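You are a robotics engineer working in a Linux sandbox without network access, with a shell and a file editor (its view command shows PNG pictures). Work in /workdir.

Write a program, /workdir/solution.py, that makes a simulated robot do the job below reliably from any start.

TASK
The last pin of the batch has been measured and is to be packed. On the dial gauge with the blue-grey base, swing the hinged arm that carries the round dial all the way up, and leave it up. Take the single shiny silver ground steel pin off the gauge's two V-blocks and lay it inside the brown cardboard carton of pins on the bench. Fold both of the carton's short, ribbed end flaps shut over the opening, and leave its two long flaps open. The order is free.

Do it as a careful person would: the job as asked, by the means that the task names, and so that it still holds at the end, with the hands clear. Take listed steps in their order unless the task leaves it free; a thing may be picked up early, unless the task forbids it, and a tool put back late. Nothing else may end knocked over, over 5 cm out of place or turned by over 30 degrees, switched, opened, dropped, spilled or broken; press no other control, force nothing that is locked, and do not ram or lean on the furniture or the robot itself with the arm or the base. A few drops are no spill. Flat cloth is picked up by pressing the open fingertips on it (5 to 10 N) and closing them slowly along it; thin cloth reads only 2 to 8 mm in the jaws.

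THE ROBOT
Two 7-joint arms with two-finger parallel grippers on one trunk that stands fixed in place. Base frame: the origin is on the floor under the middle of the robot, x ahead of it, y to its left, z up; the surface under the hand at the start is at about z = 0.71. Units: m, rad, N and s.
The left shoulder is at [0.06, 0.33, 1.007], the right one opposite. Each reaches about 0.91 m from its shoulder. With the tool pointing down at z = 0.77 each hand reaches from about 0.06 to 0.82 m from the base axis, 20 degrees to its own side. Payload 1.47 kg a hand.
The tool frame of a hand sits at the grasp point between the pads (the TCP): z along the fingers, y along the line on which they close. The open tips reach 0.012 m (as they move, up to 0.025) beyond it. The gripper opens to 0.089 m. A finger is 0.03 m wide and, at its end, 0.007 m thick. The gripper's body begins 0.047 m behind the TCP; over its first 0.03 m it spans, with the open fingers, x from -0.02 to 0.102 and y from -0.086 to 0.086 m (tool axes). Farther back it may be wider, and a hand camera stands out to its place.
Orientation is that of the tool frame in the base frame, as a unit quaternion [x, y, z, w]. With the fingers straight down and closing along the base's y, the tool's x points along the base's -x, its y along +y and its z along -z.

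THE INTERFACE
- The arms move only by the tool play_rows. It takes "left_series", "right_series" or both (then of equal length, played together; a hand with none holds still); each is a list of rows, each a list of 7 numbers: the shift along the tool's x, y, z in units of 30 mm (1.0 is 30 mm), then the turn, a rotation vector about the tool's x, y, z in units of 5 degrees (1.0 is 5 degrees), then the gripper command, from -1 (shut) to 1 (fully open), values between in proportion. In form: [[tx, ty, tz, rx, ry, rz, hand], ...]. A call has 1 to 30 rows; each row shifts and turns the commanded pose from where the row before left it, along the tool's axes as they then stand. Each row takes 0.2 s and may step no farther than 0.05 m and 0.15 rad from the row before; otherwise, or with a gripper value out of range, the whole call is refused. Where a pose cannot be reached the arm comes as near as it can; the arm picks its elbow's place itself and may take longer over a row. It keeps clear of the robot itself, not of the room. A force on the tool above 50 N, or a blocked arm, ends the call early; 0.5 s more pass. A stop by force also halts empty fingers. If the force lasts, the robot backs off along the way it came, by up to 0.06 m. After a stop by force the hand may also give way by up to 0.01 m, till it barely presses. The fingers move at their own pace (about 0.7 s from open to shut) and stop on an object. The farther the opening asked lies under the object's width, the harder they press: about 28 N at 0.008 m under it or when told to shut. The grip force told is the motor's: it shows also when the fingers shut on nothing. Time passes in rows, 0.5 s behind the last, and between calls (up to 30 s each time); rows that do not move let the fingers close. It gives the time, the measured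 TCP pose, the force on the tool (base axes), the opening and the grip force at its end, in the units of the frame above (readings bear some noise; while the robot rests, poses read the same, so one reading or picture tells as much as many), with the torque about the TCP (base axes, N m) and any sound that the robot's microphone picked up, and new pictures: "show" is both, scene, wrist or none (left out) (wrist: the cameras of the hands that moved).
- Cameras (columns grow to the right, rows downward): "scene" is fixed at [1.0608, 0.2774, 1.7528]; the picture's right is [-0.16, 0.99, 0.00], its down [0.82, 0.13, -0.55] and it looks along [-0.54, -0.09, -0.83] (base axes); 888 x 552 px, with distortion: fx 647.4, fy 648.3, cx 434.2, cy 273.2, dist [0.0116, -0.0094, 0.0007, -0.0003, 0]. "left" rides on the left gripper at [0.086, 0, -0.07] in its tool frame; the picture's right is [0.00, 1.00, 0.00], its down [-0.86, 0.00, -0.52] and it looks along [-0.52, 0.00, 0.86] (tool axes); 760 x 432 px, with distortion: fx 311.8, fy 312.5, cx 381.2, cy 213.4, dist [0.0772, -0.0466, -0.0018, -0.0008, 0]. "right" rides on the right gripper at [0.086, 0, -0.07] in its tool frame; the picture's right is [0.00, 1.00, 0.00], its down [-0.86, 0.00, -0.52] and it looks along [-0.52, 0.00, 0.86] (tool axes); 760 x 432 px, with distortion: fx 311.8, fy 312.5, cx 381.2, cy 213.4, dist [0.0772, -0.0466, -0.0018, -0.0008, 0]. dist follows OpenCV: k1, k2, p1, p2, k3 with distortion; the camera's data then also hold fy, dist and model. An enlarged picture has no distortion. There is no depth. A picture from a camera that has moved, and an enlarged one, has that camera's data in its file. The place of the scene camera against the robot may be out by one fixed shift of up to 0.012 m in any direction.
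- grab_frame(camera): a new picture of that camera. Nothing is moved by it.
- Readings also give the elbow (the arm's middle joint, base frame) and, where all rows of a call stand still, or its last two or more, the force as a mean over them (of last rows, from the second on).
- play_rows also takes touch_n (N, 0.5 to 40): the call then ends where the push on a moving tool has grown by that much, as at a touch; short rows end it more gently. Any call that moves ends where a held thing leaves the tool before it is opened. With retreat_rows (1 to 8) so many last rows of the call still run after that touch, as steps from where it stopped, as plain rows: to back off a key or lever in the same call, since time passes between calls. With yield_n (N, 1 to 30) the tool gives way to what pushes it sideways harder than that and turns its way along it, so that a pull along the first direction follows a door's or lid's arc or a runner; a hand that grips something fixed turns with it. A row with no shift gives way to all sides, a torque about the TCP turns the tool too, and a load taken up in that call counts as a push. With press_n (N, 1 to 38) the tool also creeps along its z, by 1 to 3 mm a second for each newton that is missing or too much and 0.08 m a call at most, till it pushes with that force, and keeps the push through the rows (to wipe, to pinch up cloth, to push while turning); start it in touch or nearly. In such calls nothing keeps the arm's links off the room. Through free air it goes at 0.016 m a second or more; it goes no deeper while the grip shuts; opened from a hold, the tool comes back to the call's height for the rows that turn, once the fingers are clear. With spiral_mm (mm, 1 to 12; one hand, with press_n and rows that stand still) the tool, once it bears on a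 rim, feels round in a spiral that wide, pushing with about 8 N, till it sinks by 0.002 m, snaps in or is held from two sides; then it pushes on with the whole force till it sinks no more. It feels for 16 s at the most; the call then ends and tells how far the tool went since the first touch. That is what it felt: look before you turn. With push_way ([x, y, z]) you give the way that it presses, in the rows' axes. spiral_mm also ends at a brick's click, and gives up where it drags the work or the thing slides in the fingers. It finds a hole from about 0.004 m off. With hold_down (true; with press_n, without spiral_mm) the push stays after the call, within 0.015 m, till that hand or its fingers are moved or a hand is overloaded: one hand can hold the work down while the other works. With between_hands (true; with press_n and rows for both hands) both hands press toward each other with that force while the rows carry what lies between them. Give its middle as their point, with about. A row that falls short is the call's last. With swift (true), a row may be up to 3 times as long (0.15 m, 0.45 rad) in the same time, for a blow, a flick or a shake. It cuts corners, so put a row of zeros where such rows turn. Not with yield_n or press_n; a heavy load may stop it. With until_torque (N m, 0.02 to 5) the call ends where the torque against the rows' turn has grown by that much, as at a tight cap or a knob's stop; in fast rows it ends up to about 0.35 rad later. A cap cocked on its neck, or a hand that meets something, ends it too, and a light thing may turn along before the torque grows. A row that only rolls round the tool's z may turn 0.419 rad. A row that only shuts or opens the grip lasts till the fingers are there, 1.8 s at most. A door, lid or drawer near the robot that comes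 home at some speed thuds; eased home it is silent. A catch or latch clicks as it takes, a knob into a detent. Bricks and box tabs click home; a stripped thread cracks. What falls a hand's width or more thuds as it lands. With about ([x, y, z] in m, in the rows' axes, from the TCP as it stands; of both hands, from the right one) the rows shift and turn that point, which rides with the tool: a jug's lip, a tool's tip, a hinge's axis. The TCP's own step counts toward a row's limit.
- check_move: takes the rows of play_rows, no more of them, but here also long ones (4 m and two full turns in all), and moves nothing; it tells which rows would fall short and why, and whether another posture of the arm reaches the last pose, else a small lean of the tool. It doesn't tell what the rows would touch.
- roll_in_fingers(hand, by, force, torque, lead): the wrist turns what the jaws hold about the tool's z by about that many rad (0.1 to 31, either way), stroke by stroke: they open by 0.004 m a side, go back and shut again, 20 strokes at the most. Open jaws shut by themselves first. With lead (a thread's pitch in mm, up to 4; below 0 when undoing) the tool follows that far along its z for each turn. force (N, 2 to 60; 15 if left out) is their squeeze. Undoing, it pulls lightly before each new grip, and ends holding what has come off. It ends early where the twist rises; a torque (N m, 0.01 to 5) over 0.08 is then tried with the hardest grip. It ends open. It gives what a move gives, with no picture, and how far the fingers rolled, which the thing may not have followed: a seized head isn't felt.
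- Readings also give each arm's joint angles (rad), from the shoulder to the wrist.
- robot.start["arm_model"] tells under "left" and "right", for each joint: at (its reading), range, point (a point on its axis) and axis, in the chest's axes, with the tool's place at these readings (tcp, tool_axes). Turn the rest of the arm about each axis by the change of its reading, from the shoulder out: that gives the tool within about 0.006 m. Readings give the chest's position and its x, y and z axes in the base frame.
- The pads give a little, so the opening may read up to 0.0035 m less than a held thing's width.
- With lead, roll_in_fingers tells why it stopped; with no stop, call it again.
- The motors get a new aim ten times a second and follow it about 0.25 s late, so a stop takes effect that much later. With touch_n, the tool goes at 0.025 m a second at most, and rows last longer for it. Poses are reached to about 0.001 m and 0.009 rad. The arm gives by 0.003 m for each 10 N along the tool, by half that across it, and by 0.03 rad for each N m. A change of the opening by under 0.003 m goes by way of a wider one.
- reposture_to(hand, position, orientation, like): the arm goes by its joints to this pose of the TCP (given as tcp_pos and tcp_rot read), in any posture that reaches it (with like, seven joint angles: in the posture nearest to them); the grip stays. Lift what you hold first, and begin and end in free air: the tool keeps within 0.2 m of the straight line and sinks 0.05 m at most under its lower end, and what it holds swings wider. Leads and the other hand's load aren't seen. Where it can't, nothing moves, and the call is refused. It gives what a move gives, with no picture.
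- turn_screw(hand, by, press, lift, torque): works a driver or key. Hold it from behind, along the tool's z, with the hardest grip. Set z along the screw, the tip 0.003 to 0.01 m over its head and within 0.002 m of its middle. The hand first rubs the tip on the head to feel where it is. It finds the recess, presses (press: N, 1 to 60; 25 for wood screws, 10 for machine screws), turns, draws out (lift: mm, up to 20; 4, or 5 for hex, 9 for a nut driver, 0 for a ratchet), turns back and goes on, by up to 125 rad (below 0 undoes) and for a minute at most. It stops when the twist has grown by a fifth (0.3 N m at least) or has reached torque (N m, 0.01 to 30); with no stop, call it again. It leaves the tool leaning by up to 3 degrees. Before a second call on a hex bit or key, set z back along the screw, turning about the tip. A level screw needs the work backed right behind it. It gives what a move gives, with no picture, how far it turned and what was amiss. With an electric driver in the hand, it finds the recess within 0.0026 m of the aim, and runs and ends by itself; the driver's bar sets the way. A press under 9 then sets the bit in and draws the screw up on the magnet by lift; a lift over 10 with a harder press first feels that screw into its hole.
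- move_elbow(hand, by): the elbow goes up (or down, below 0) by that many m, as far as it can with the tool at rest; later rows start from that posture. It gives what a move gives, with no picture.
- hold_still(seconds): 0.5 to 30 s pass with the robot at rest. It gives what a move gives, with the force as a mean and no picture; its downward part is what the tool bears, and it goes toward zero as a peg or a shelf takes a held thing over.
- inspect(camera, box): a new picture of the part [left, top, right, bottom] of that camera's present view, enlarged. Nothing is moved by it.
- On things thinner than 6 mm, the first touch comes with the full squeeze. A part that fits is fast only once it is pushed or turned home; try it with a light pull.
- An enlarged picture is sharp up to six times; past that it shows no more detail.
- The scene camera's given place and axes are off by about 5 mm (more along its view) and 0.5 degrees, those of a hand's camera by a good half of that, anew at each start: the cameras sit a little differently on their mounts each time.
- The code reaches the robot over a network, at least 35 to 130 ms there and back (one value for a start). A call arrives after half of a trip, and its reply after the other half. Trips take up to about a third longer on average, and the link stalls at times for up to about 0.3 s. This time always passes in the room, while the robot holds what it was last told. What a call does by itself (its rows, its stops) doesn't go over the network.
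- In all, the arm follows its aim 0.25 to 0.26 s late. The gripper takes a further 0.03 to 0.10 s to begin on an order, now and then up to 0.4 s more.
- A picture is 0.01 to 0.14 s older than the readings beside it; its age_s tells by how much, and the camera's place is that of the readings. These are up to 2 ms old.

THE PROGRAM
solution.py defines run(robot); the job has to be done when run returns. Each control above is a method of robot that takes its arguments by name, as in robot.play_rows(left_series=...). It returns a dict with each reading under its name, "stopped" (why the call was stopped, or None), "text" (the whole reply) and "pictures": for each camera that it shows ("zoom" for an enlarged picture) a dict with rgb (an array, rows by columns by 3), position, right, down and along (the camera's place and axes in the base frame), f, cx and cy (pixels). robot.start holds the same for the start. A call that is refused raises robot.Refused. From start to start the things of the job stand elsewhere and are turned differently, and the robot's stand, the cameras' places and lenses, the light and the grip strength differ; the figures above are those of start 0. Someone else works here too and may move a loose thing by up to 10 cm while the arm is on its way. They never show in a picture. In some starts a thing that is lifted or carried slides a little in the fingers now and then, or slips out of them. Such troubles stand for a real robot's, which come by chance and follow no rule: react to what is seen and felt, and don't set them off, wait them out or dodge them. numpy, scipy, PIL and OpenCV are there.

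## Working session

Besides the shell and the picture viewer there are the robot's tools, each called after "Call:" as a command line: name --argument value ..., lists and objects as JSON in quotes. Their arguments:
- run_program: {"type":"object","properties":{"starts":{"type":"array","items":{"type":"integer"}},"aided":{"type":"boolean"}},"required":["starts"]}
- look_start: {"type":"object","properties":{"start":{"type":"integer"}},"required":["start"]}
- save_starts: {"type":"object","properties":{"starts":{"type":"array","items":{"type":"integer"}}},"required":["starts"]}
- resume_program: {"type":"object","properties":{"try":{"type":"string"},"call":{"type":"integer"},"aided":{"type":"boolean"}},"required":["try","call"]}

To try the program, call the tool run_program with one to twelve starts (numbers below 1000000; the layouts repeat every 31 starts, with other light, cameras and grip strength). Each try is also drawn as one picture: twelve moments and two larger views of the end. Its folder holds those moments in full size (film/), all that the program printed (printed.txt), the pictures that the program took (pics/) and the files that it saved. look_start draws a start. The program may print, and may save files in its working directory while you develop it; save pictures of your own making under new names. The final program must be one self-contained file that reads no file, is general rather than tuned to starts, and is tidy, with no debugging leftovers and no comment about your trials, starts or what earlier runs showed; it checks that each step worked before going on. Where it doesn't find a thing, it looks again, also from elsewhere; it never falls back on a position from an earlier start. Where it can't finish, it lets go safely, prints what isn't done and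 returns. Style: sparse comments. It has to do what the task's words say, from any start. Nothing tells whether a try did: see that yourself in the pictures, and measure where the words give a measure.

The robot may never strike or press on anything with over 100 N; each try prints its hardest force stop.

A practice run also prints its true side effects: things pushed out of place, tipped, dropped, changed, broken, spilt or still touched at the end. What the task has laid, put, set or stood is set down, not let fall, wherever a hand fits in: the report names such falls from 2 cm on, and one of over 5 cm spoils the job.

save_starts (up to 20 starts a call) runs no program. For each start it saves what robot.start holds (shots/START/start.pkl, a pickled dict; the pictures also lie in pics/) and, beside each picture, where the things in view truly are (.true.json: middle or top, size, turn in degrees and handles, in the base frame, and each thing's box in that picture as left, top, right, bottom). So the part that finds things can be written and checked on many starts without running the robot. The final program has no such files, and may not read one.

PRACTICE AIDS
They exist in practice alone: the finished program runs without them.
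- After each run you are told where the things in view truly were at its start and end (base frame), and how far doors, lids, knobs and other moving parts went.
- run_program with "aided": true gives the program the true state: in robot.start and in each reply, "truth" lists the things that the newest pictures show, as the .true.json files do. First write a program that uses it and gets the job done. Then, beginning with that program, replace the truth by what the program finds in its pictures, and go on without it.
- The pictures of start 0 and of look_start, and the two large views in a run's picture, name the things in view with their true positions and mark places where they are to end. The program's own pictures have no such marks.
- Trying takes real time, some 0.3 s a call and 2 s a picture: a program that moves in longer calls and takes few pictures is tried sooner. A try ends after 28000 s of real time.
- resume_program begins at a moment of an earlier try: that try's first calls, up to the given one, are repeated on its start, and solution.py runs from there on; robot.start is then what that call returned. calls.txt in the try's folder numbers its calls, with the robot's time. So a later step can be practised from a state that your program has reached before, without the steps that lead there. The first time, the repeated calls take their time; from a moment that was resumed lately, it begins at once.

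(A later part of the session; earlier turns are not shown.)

View /workdir/pics/m0.png

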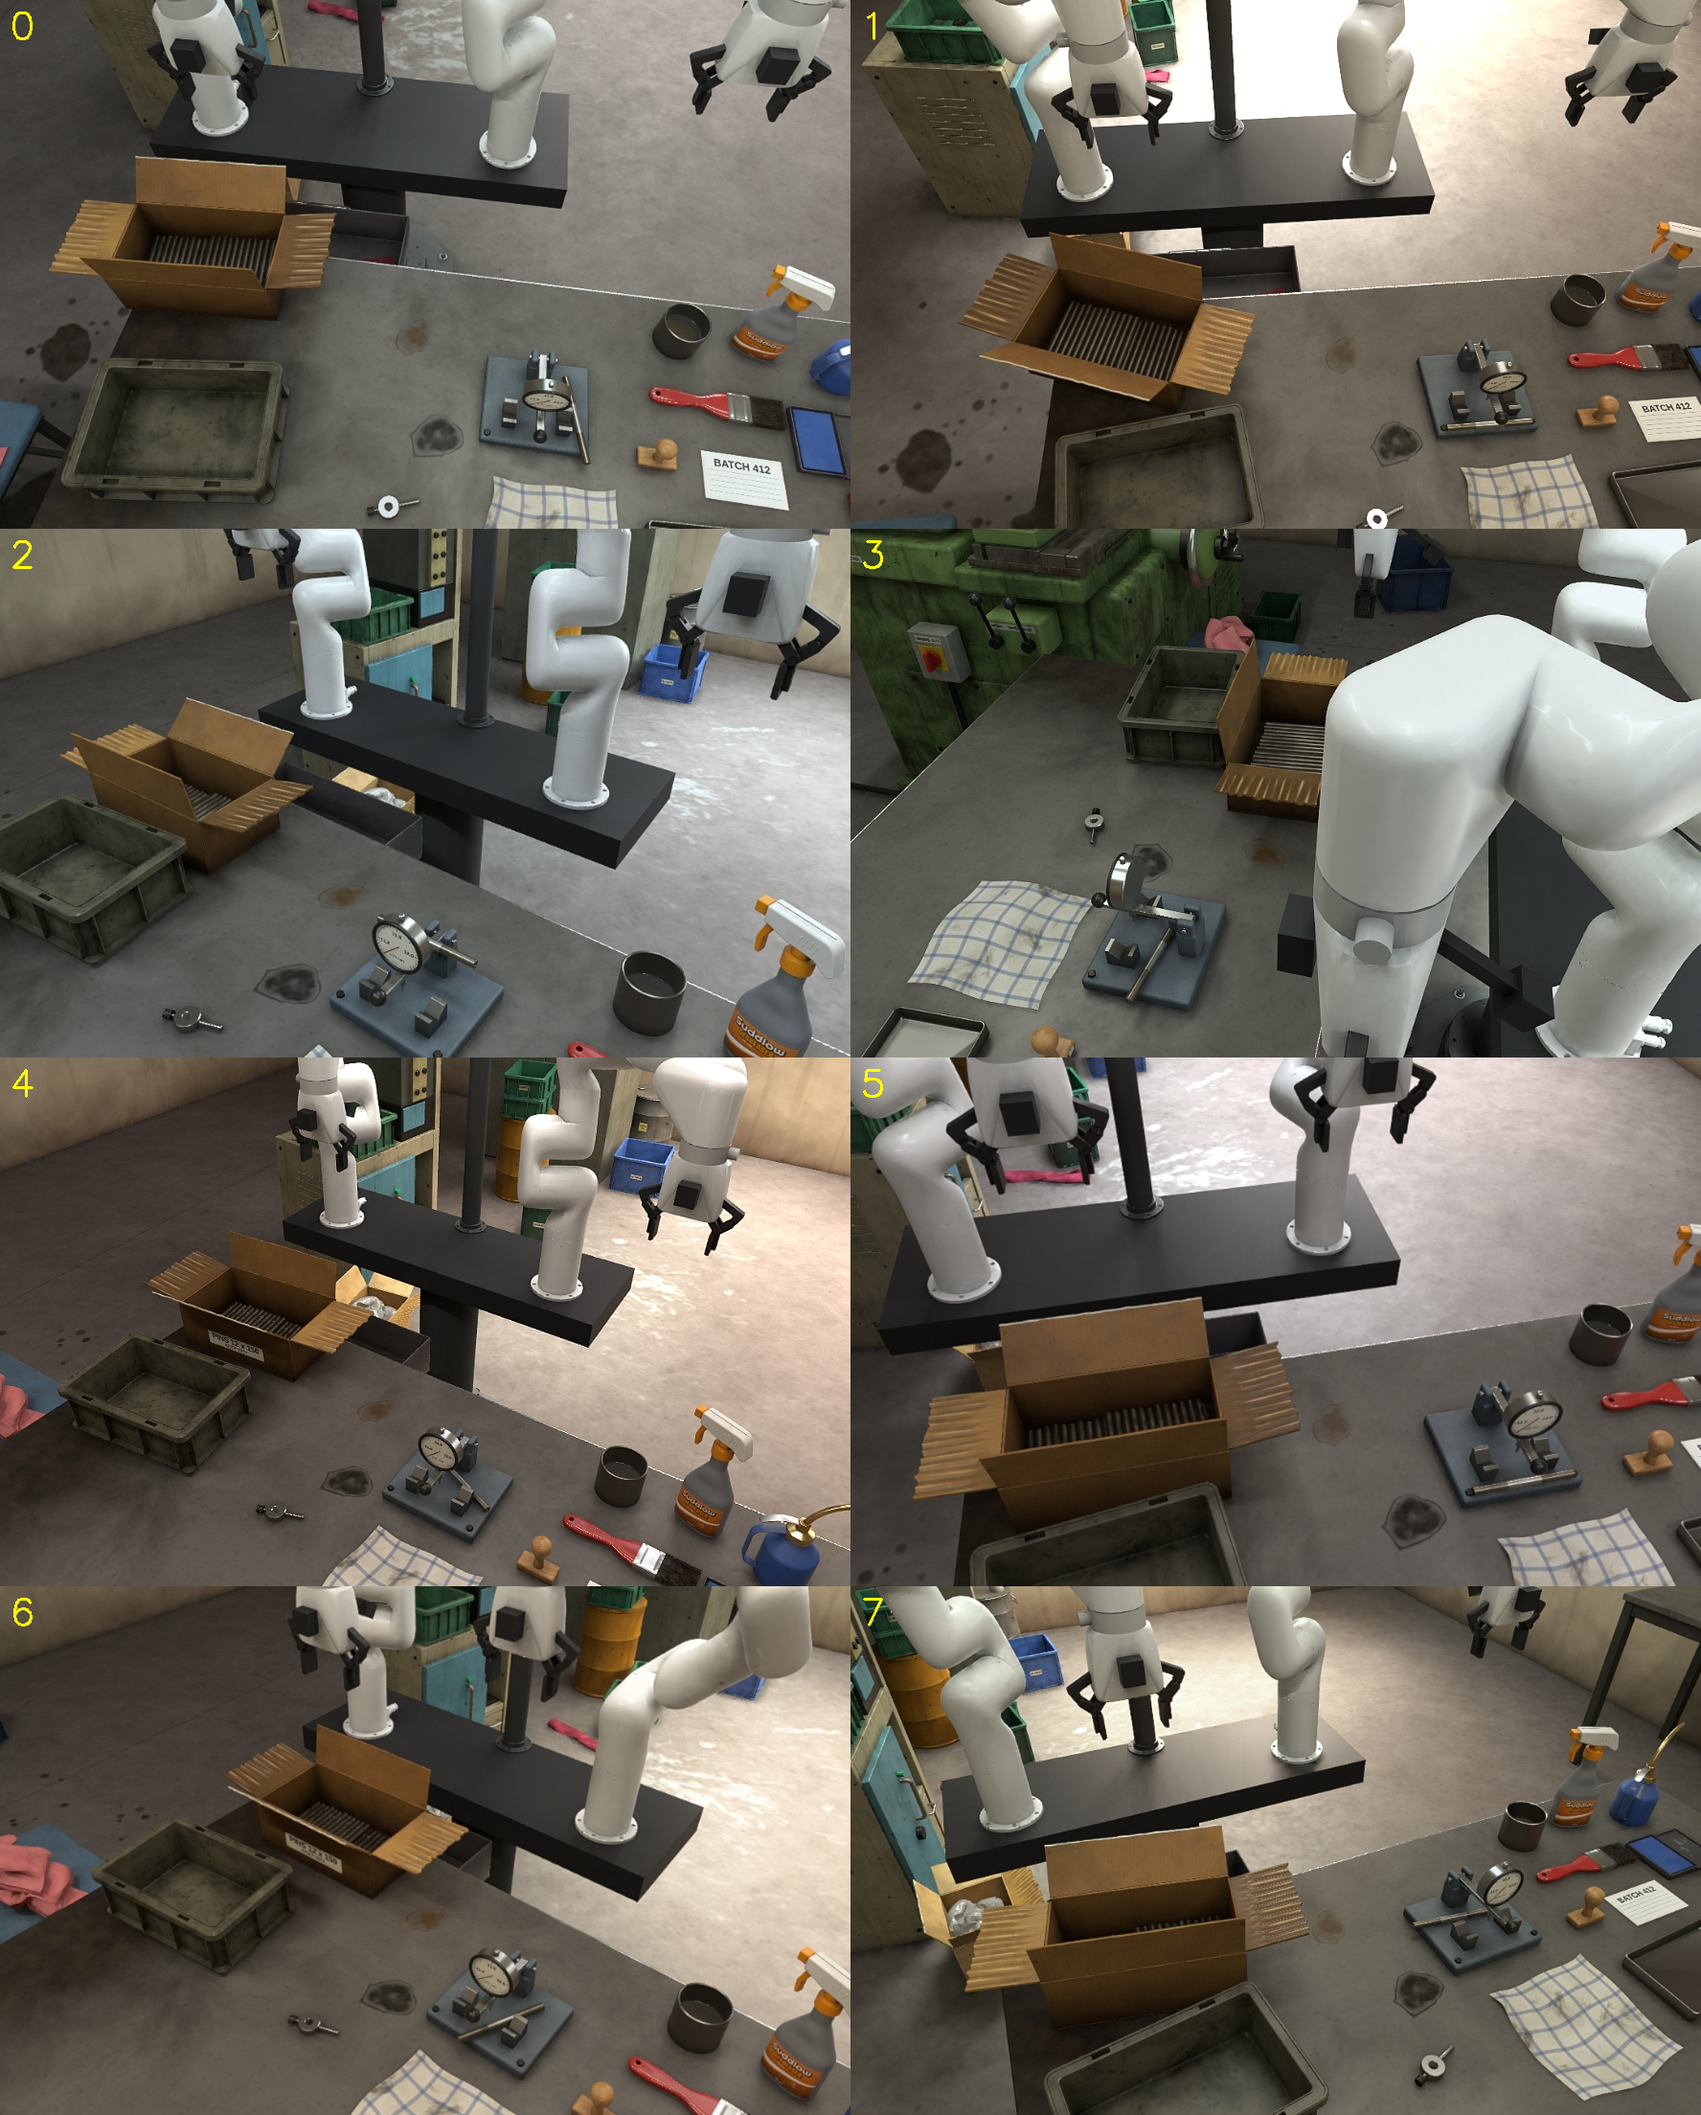

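View /workdir/pics/m1.png

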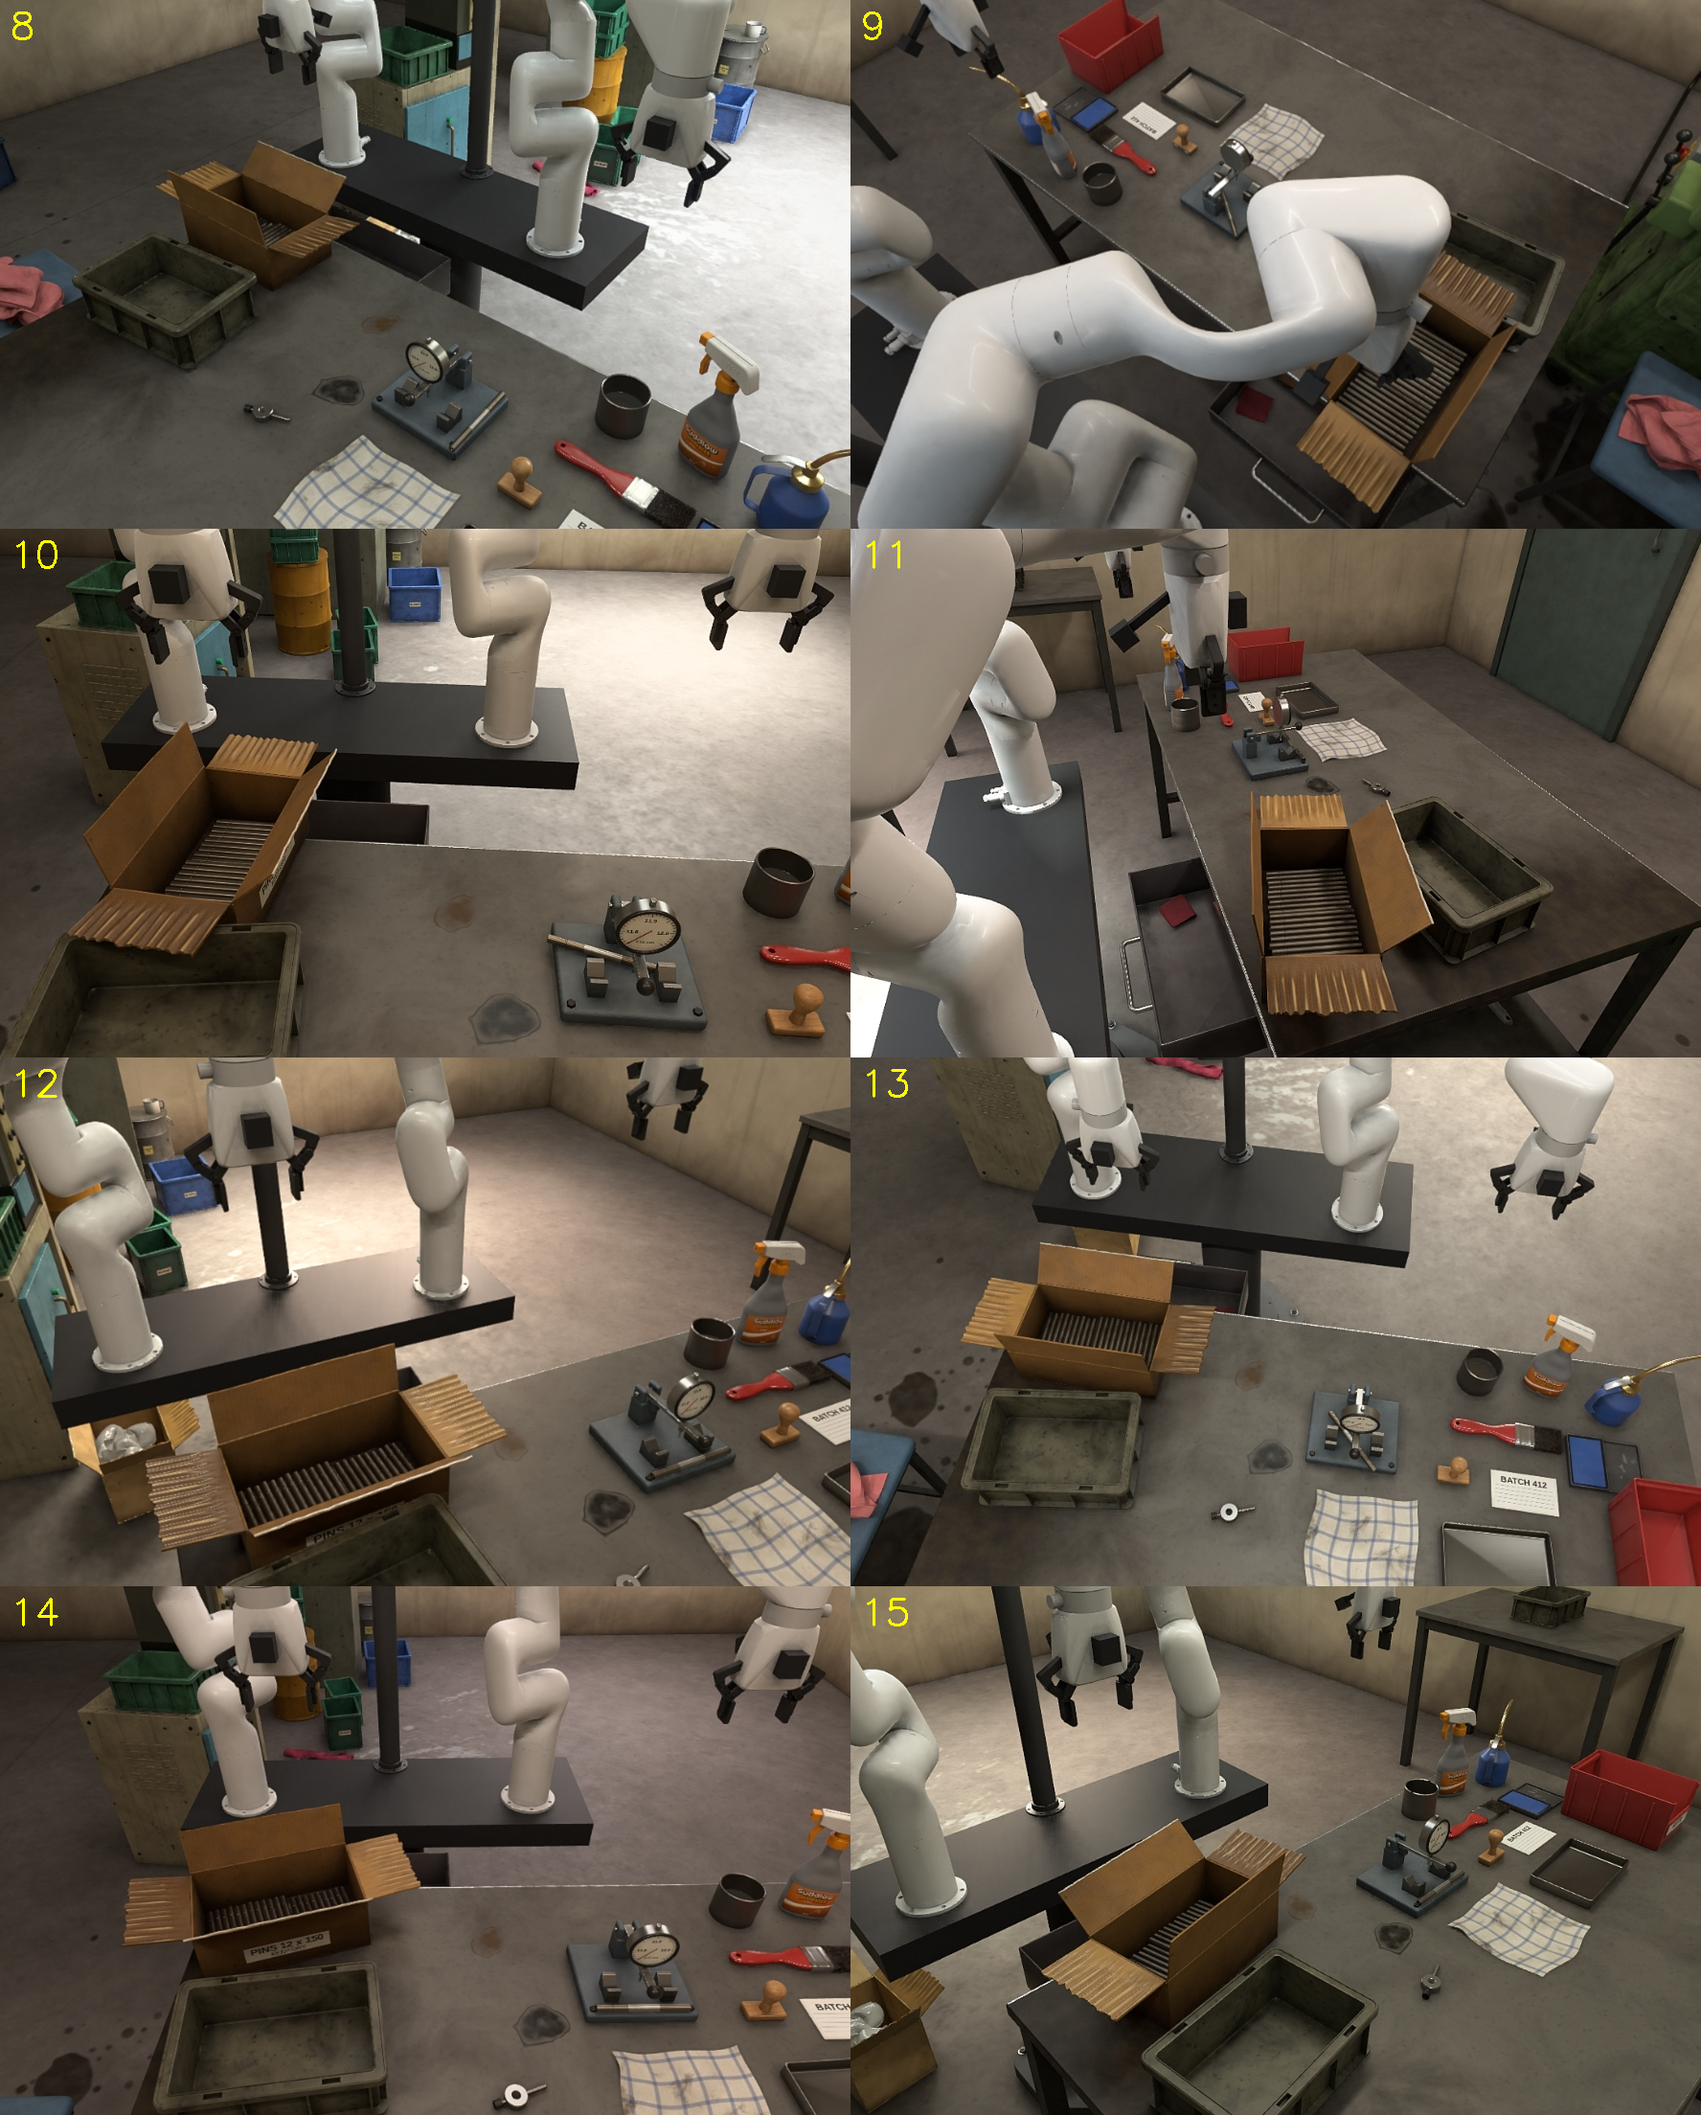

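View /workdir/pics/m2.png

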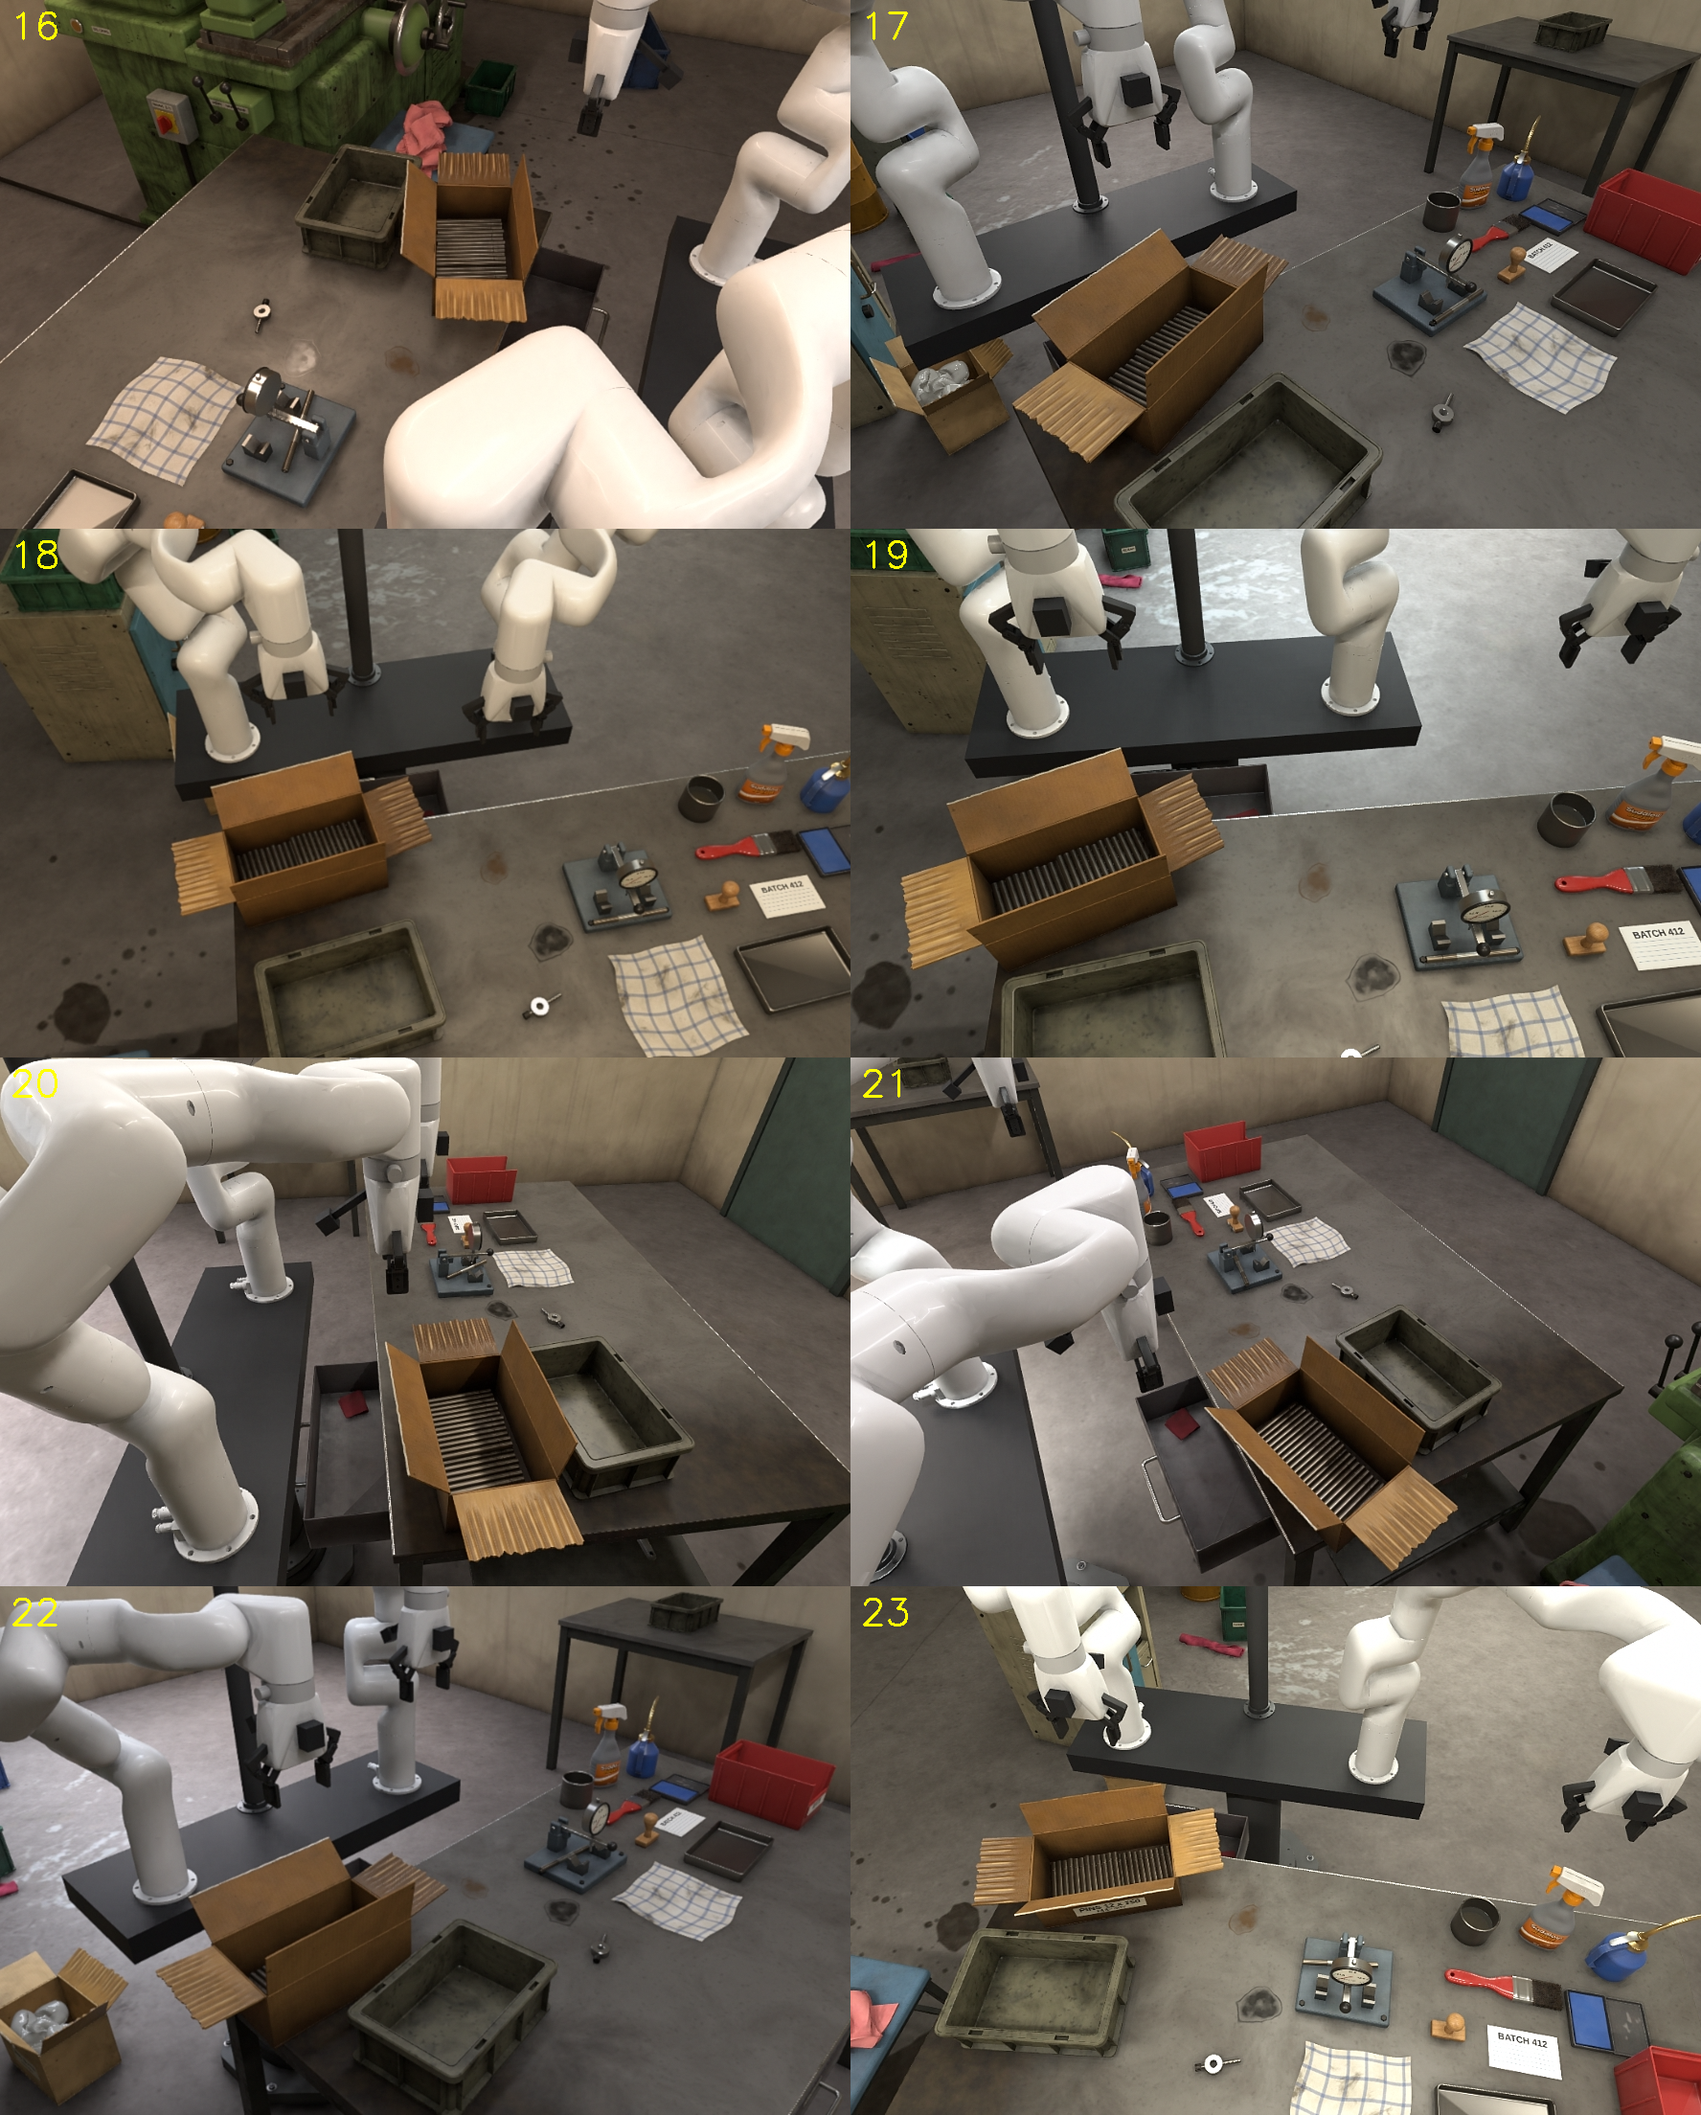

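View /workdir/pics/m3.png

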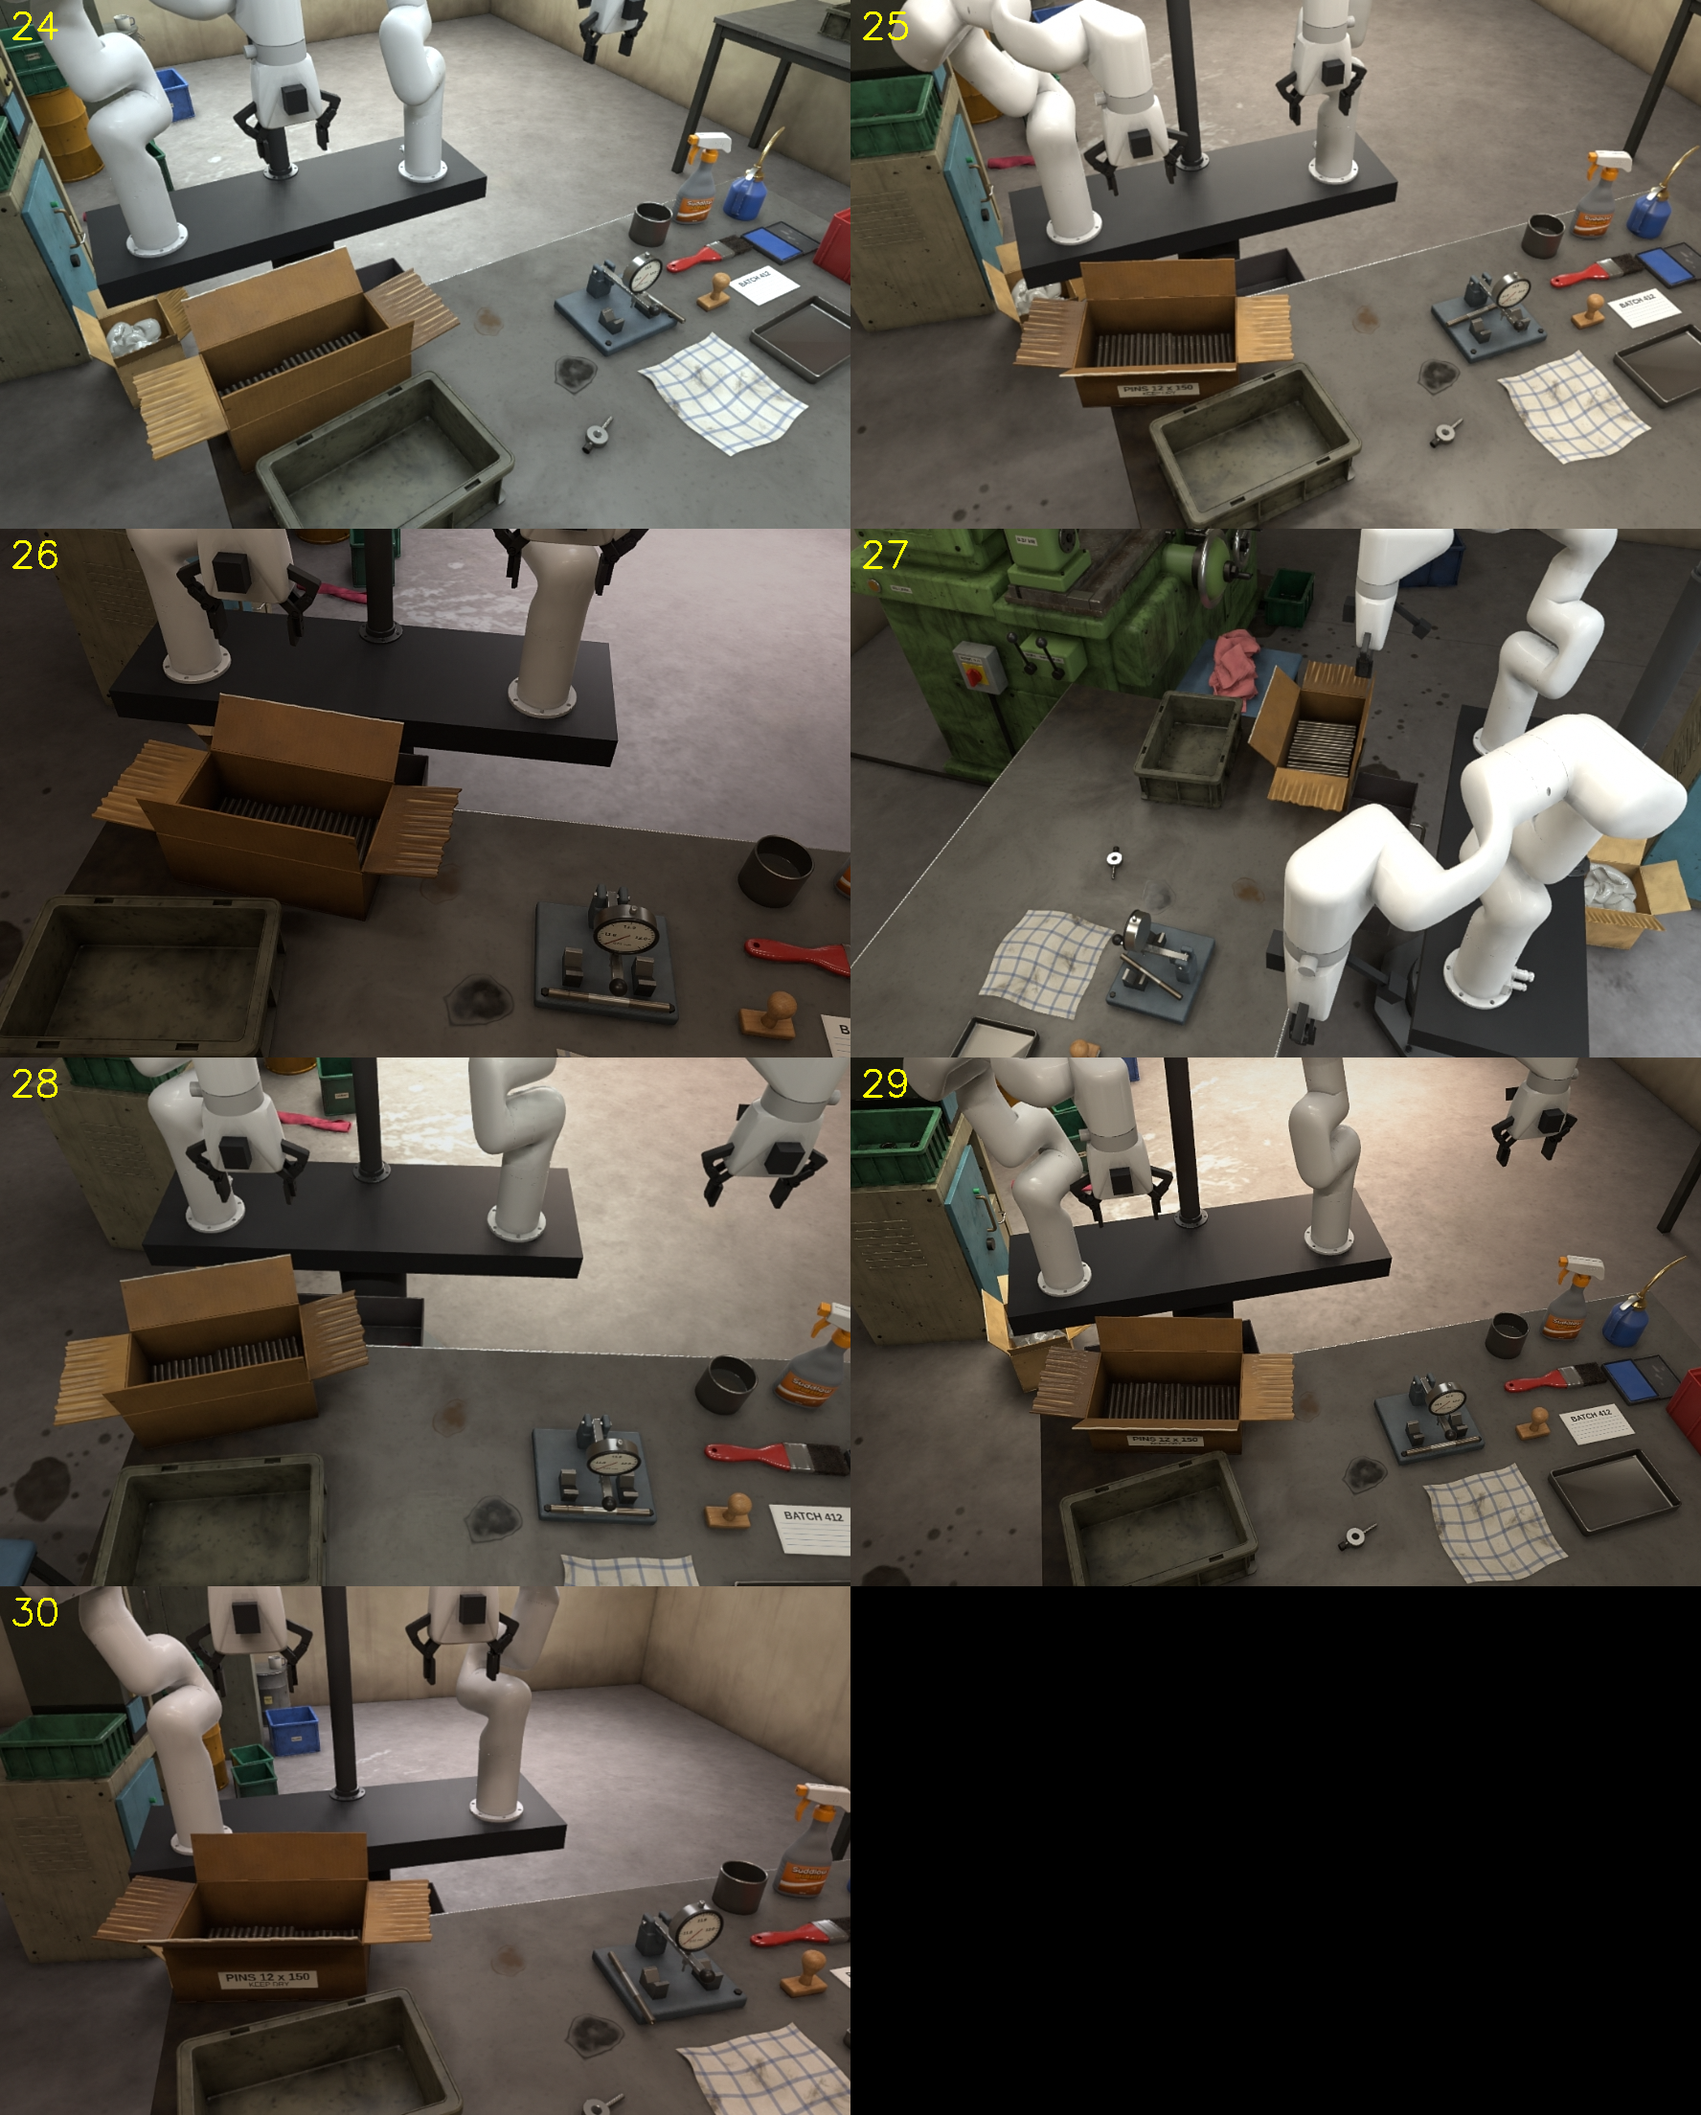

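```bash
mkdir -p /workdir/dev; cd /workdir/dev; cat > base0.py <<'E'
import numpy as np, cv2, pickle
from scipy.spatial.transform import Rotation as Rot, Slerp
Z=np.array([0,0,1.])
def unit(v):
    v=np.asarray(v,float); return v/np.linalg.norm(v)
def rot(axis,deg): return Rot.from_rotvec(unit(axis)*np.radians(deg)).as_matrix()
def frame(z,x):
    z=unit(z); x=unit(np.asarray(x,float)-z*np.dot(x,z)); return np.column_stack([x,np.cross(z,x),z])
DOWN=frame([0,0,-1],[-1,0,0])
class Bot:
    def __init__(s,robot):
        s.r=robot; s.last=robot.start; s.grip={h:(1. if robot.start[h+'_gripper_width']>0.085 else robot.start[h+'_gripper_width']/0.0445-1) for h in('left','right')}
        s.n=0
    def pose(s,h):
        return np.array(s.last[h+'_tcp_pos']),Rot.from_quat(s.last[h+'_tcp_rot']).as_matrix()
    def rows(s,h,way,step=0.04,turn=0.13):
        p,R=s.pose(h); out=[]
        for q,Q in way:
            q=np.asarray(q,float); rv=Rot.from_matrix(R.T@Q).as_rotvec()
            n=max(1,int(np.ceil(max(np.linalg.norm(q-p)/step,np.linalg.norm(rv)/turn))))
            d=(q-p)/n; dR=Rot.from_rotvec(rv/n).as_matrix()
            for i in range(n):
                out.append([*(R.T@d/0.03),*(np.degrees(rv/n)/5),s.grip[h]]); R=R@dR
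            p=q
        return [[float(v) for v in r] for r in out]
    def path(s,h,way,step=0.04,turn=0.13,grip=None,show=None,**kw):
        if grip is not None: s.grip[h]=grip
        rows=s.rows(h,way,step,turn)
        for i in range(0,len(rows),30):
            k=dict(kw)
            if show and i+30>=len(rows): k['show']=show
            s.last=s.r.play_rows(**{h+'_series':rows[i:i+30]},**k)
            if s.last['stopped']: print('STOP',s.last['stopped']); break
        return s.last
    def go(s,h,p,R,**kw): return s.path(h,[(p,R)],**kw)
    def hand(s,h,g):
        s.grip[h]=g; s.last=s.r.play_rows(**{h+'_series':[[0,0,0,0,0,0,g]]}); return s.last
    def err(s,h,p,R):
        q,Q=s.pose(h); return np.round(q-p,4),round(float(np.degrees(Rot.from_matrix(R.T@Q).magnitude())),2)
    def look(s,h,target,direction,dist,xdir,**kw):
        # camera looks along direction at target
        C=frame(direction,xdir); R=C@rot([0,1,0],31.1)
        p=np.asarray(target)-unit(direction)*dist-R@np.array([0.086,0,-0.07])
        s.go(h,p,R,**kw); print('look',s.err(h,p,R))
        return s.r.grab_frame(camera=h)
def truth(rep):
    t=rep['truth']
    if isinstance(t,dict): t=t.get('things',t)
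    T={}
    for x in t: T.setdefault(x['name']+('_top' if 'top' in x else ''),x)
    return T
E
cat > e1.py <<'E'
def run(robot):
    b=Bot(robot); print(type(robot.start['truth']), str(robot.start['truth'])[:300])
    T=truth(robot.start); pv=np.array(T['comparator arm']['pivot']); c=np.array(T['pin carton']['centre'])
    g=pv+[0.06,0,-0.04]
    r=b.look('left',g,[0,0,-1],0.28,[-1,0,0]); print(r['text']); print(r.keys())
    r=robot.inspect(camera='left',box=[260,116,500,316]); print({k:v for k,v in r['pictures']['zoom'].items() if k!='rgb'},r['pictures']['zoom']['rgb'].shape)
    b.look('right',c,[0,0,-1],0.42,[-1,0,0])
    b.go('right',[0.35,-0.35,1.1],DOWN)
    b.go('left',[0.5,0.3,1.05],DOWN)
    b.look('left',g,[0,1,-0.5],0.28,[0,-1,0])
    r=robot.inspect(camera='left',box=[260,96,500,296])
    robot.grab_frame(camera='scene')
    b.go('left',[0.5,0.3,1.05],DOWN,grip=-1,show='both');print(b.last['text'])
E
cat base0.py e1.py > ../solution.py
```

```text
(no output)
```

Call:
run_program --starts '[1]' --aided true

```text
start 1: the program ran to its end; ended at 14 s after 12 calls; force stops 0; side effects: gauge arm was not taken as far as it goes; picture: runs/004_start1/film.png
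truly, at the start (base frame, m): comparator arm middle [0.668, 0.42, 0.833], turned to -0.0 degrees (shut 0.0, open 100.0); ground steel pin middle [0.705, 0.42, 0.738], turned -90.0 degrees; pin carton top [0.495, -0.228, 0.714], turned 70.0 degrees; pin carton outer short flap middle [0.428, -0.412, 0.827], turned to 170.2 degrees (shut 0.0, open 140.0); pin carton inner short flap middle [0.563, -0.044, 0.819], turned to 178.2 degrees (shut 0.0, open 140.0); pin carton plain flap middle [0.408, -0.196, 0.866], turned to 99.0 degrees (shut 0.0, open 140.0); degreaser spray bottle trigger middle [0.45, 0.771, 0.89], turned to -0.0 degrees (shut 0.0, open 20.0); pin carton taped flap middle [0.605, -0.268, 0.852], turned to 136.2 degrees (shut 0.0, open 140.0); degreaser spray bottle middle [0.46, 0.8, 0.822], turned 70.0 degrees; oil tin middle [0.47, 0.67, 0.745], turned -90.0 degrees; pin carton middle [0.495, -0.228, 0.765], turned 70.0 degrees; unground steel pin middle [0.505, -0.218, 0.73], turned 164.0 degrees; unground steel pin middle [0.5, -0.23, 0.73], turned 164.0 degrees; unground steel pin middle [0.497, -0.242, 0.73], turned 164.0 degrees; unground steel pin middle [0.492, -0.253, 0.73], turned 164.0 degrees; unground steel pin middle [0.487, -0.265, 0.73], turned 164.0 degrees
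truly, at the end (base frame, m): comparator arm middle [0.668, 0.42, 0.833], turned to -0.0 degrees (shut 0.0, open 100.0); ground steel pin middle [0.705, 0.42, 0.738], turned -90.0 degrees; pin carton top [0.495, -0.228, 0.714], turned 70.0 degrees; pin carton outer short flap middle [0.428, -0.412, 0.827], turned to 170.2 degrees (shut 0.0, open 140.0); pin carton inner short flap middle [0.563, -0.044, 0.819], turned to 178.2 degrees (shut 0.0, open 140.0); pin carton plain flap middle [0.408, -0.196, 0.866], turned to 99.0 degrees (shut 0.0, open 140.0); comparator plunger middle [0.67, 0.42, 0.773], slid to -0.0 (shut 0.0, open 0.005); pin carton taped flap middle [0.605, -0.268, 0.852], turned to 136.2 degrees (shut 0.0, open 140.0); unground steel pin middle [0.459, -0.347, 0.73], turned 164.0 degrees; unground steel pin middle [0.462, -0.335, 0.73], turned 164.0 degrees; unground steel pin middle [0.467, -0.323, 0.73], turned 164.0 degrees; unground steel pin middle [0.469, -0.311, 0.73], turned 164.0 degrees; unground steel pin middle [0.476, -0.3, 0.73], turned 164.0 degrees; unground steel pin middle [0.454, -0.352, 0.72], turned 164.0 degrees; unground steel pin middle [0.48, -0.288, 0.73], turned 164.0 degrees; unground steel pin middle [0.481, -0.276, 0.73], turned 164.0 degrees
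truly, parts that move: comparator arm turns from 0 (shut) to 100 (open) degrees: -0 at the start, -0 to -0 on the way, -0 at the end; pin carton outer short flap turns from 0 (shut) to 140 (open) degrees: 170.2 at the start, 170.2 to 170.2 on the way, 170.2 at the end; pin carton inner short flap turns from 0 (shut) to 140 (open) degrees: 178.2 at the start, 178.2 to 178.2 on the way, 178.2 at the end; pin carton plain flap turns from 0 (shut) to 140 (open) degrees: 99 at the start, 99 to 99 on the way, 99 at the end; degreaser spray bottle trigger turns from 0 (shut) to 20 (open) degrees: -0 at the start, -0 to -0 on the way, -0 at the end; pin carton taped flap turns from 0 (shut) to 140 (open) degrees: 136.2 at the start, 136.2 to 136.2 on the way, 136.2 at the end; comparator plunger slides from 0 (shut) to 5 (open) mm: -0 at the start, -0 to -0 on the way, -0 at the end
<class 'list'> [{'name': 'comparator arm', 'centre': [0.668, 0.42, 0.833], 'handles': [[0.718, 0.42, 0.794]], 'moves': 'turns', 'axis': [0.0, -1.0, 0.0], 'pivot': [0.585, 0.42, 0.792], 'now': -0.0, 'shut_open': [0.0, 100.0]}, {'name': 'ground steel pin', 'centre': [0.705, 0.42, 0.738], 'size': [0.15, 0.012, 0.012]
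look (array([-0.0569,  0.0308,  0.0306]), 5.45)
taken
dict_keys(['stopped', 'text', 'taken', 'truth', 'pictures'])
{'position': array([0.578 , 0.4517, 1.0584]), 'right': array([-7.e-04,  1.e+00, -9.e-04]), 'down': array([9.956e-01, 9.000e-04, 9.360e-02]), 'along': array([ 9.360e-02, -9.000e-04, -9.956e-01]), 'f': 683.2, 'cx': 382.3, 'cy': 211.1, 'age_s': 0.118} (434, 760, 3)
look (array([0.0005, 0.0007, 0.0015]), 0.21)
look (array([-0.0831,  0.0114,  0.1065]), 53.97)
time_s: 14.4
left_tcp_pos: [0.5003, 0.299, 1.0502]
left_tcp_rot: [0.0, 1.0, -0.003, -0.001]
left_ft_force: [0.7, 0.4, -0.2]
left_ft_torque: [0.0, 0.0, 0.0]
left_gripper_width: 0.0
left_grasp_force: 22.8
left_joint angles: [1.096, 1.463, -2.274, 1.812, 1.246, 2.217, 2.278]
left_elbow: [0.2272, 0.0946, 1.0743]
right_tcp_pos: [0.3519, -0.3517, 1.0984]
right_tcp_rot: [0.0, 1.0, 0.0, -0.002]
right_ft_force: [-0.7, -0.6, 0.1]
right_ft_torque: [0.0, -0.01, -0.01]
right_gripper_width: 0.0889
right_grasp_force: 0.0
right_joint angles: [0.464, -0.675, -0.353, 2.204, -0.216, 1.585, -2.958]
right_elbow: [-0.0607, -0.412, 1.2661]
left joints allow a turn about the tool's z of: [6.109, -0.698]
chest position: [-0.0001, 0.0001, 1.0072]
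chest axes: [[1.0, 0.0, 0.0], [0.0, 1.0, 0.0], [0.0, 0.0, 1.0]]
```

```bash
cd /workdir/runs/004_start1; ls . pics film; cat calls.txt | cut -c1-200; python3 - <<'E'
import cv2,numpy as np,glob
f=sorted(glob.glob('pics/*.png')); print(f)
E
```

```text
.:
calls.txt
film
film.png
pics
printed.txt
solution.py

film:
00_0s.png
01_0s.png
02_5s.png
03_5s.png
04_11s.png
05_11s.png
06_13s.png
07_13s.png
08_14s.png
09_14s.png
10_14s.png
11_14s.png

pics:
000_left.json
000_left.png
000_right.json
000_right.png
000_scene.json
000_scene.png
002_left.json
002_left.png
003_zoom.json
003_zoom.png
006_right.json
006_right.png
011_left.json
011_left.png
012_zoom.json
012_zoom.png
013_scene.json
013_scene.png
014_left.json
014_left.png
014_scene.json
014_scene.png
1 2.8 s play_rows
2 2.9 s grab_frame
3 2.9 s inspect
4 5.3 s play_rows
5 5.3 s grab_frame
6 7.9 s play_rows
7 10.6 s play_rows
8 12.5 s play_rows
9 12.5 s grab_frame
10 12.6 s inspect
11 12.7 s grab_frame
12 14.4 s play_rows
['pics/000_left.png', 'pics/000_right.png', 'pics/000_scene.png', 'pics/002_left.png', 'pics/003_zoom.png', 'pics/006_right.png', 'pics/011_left.png', 'pics/012_zoom.png', 'pics/013_scene.png', 'pics/014_left.png', 'pics/014_scene.png']
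```

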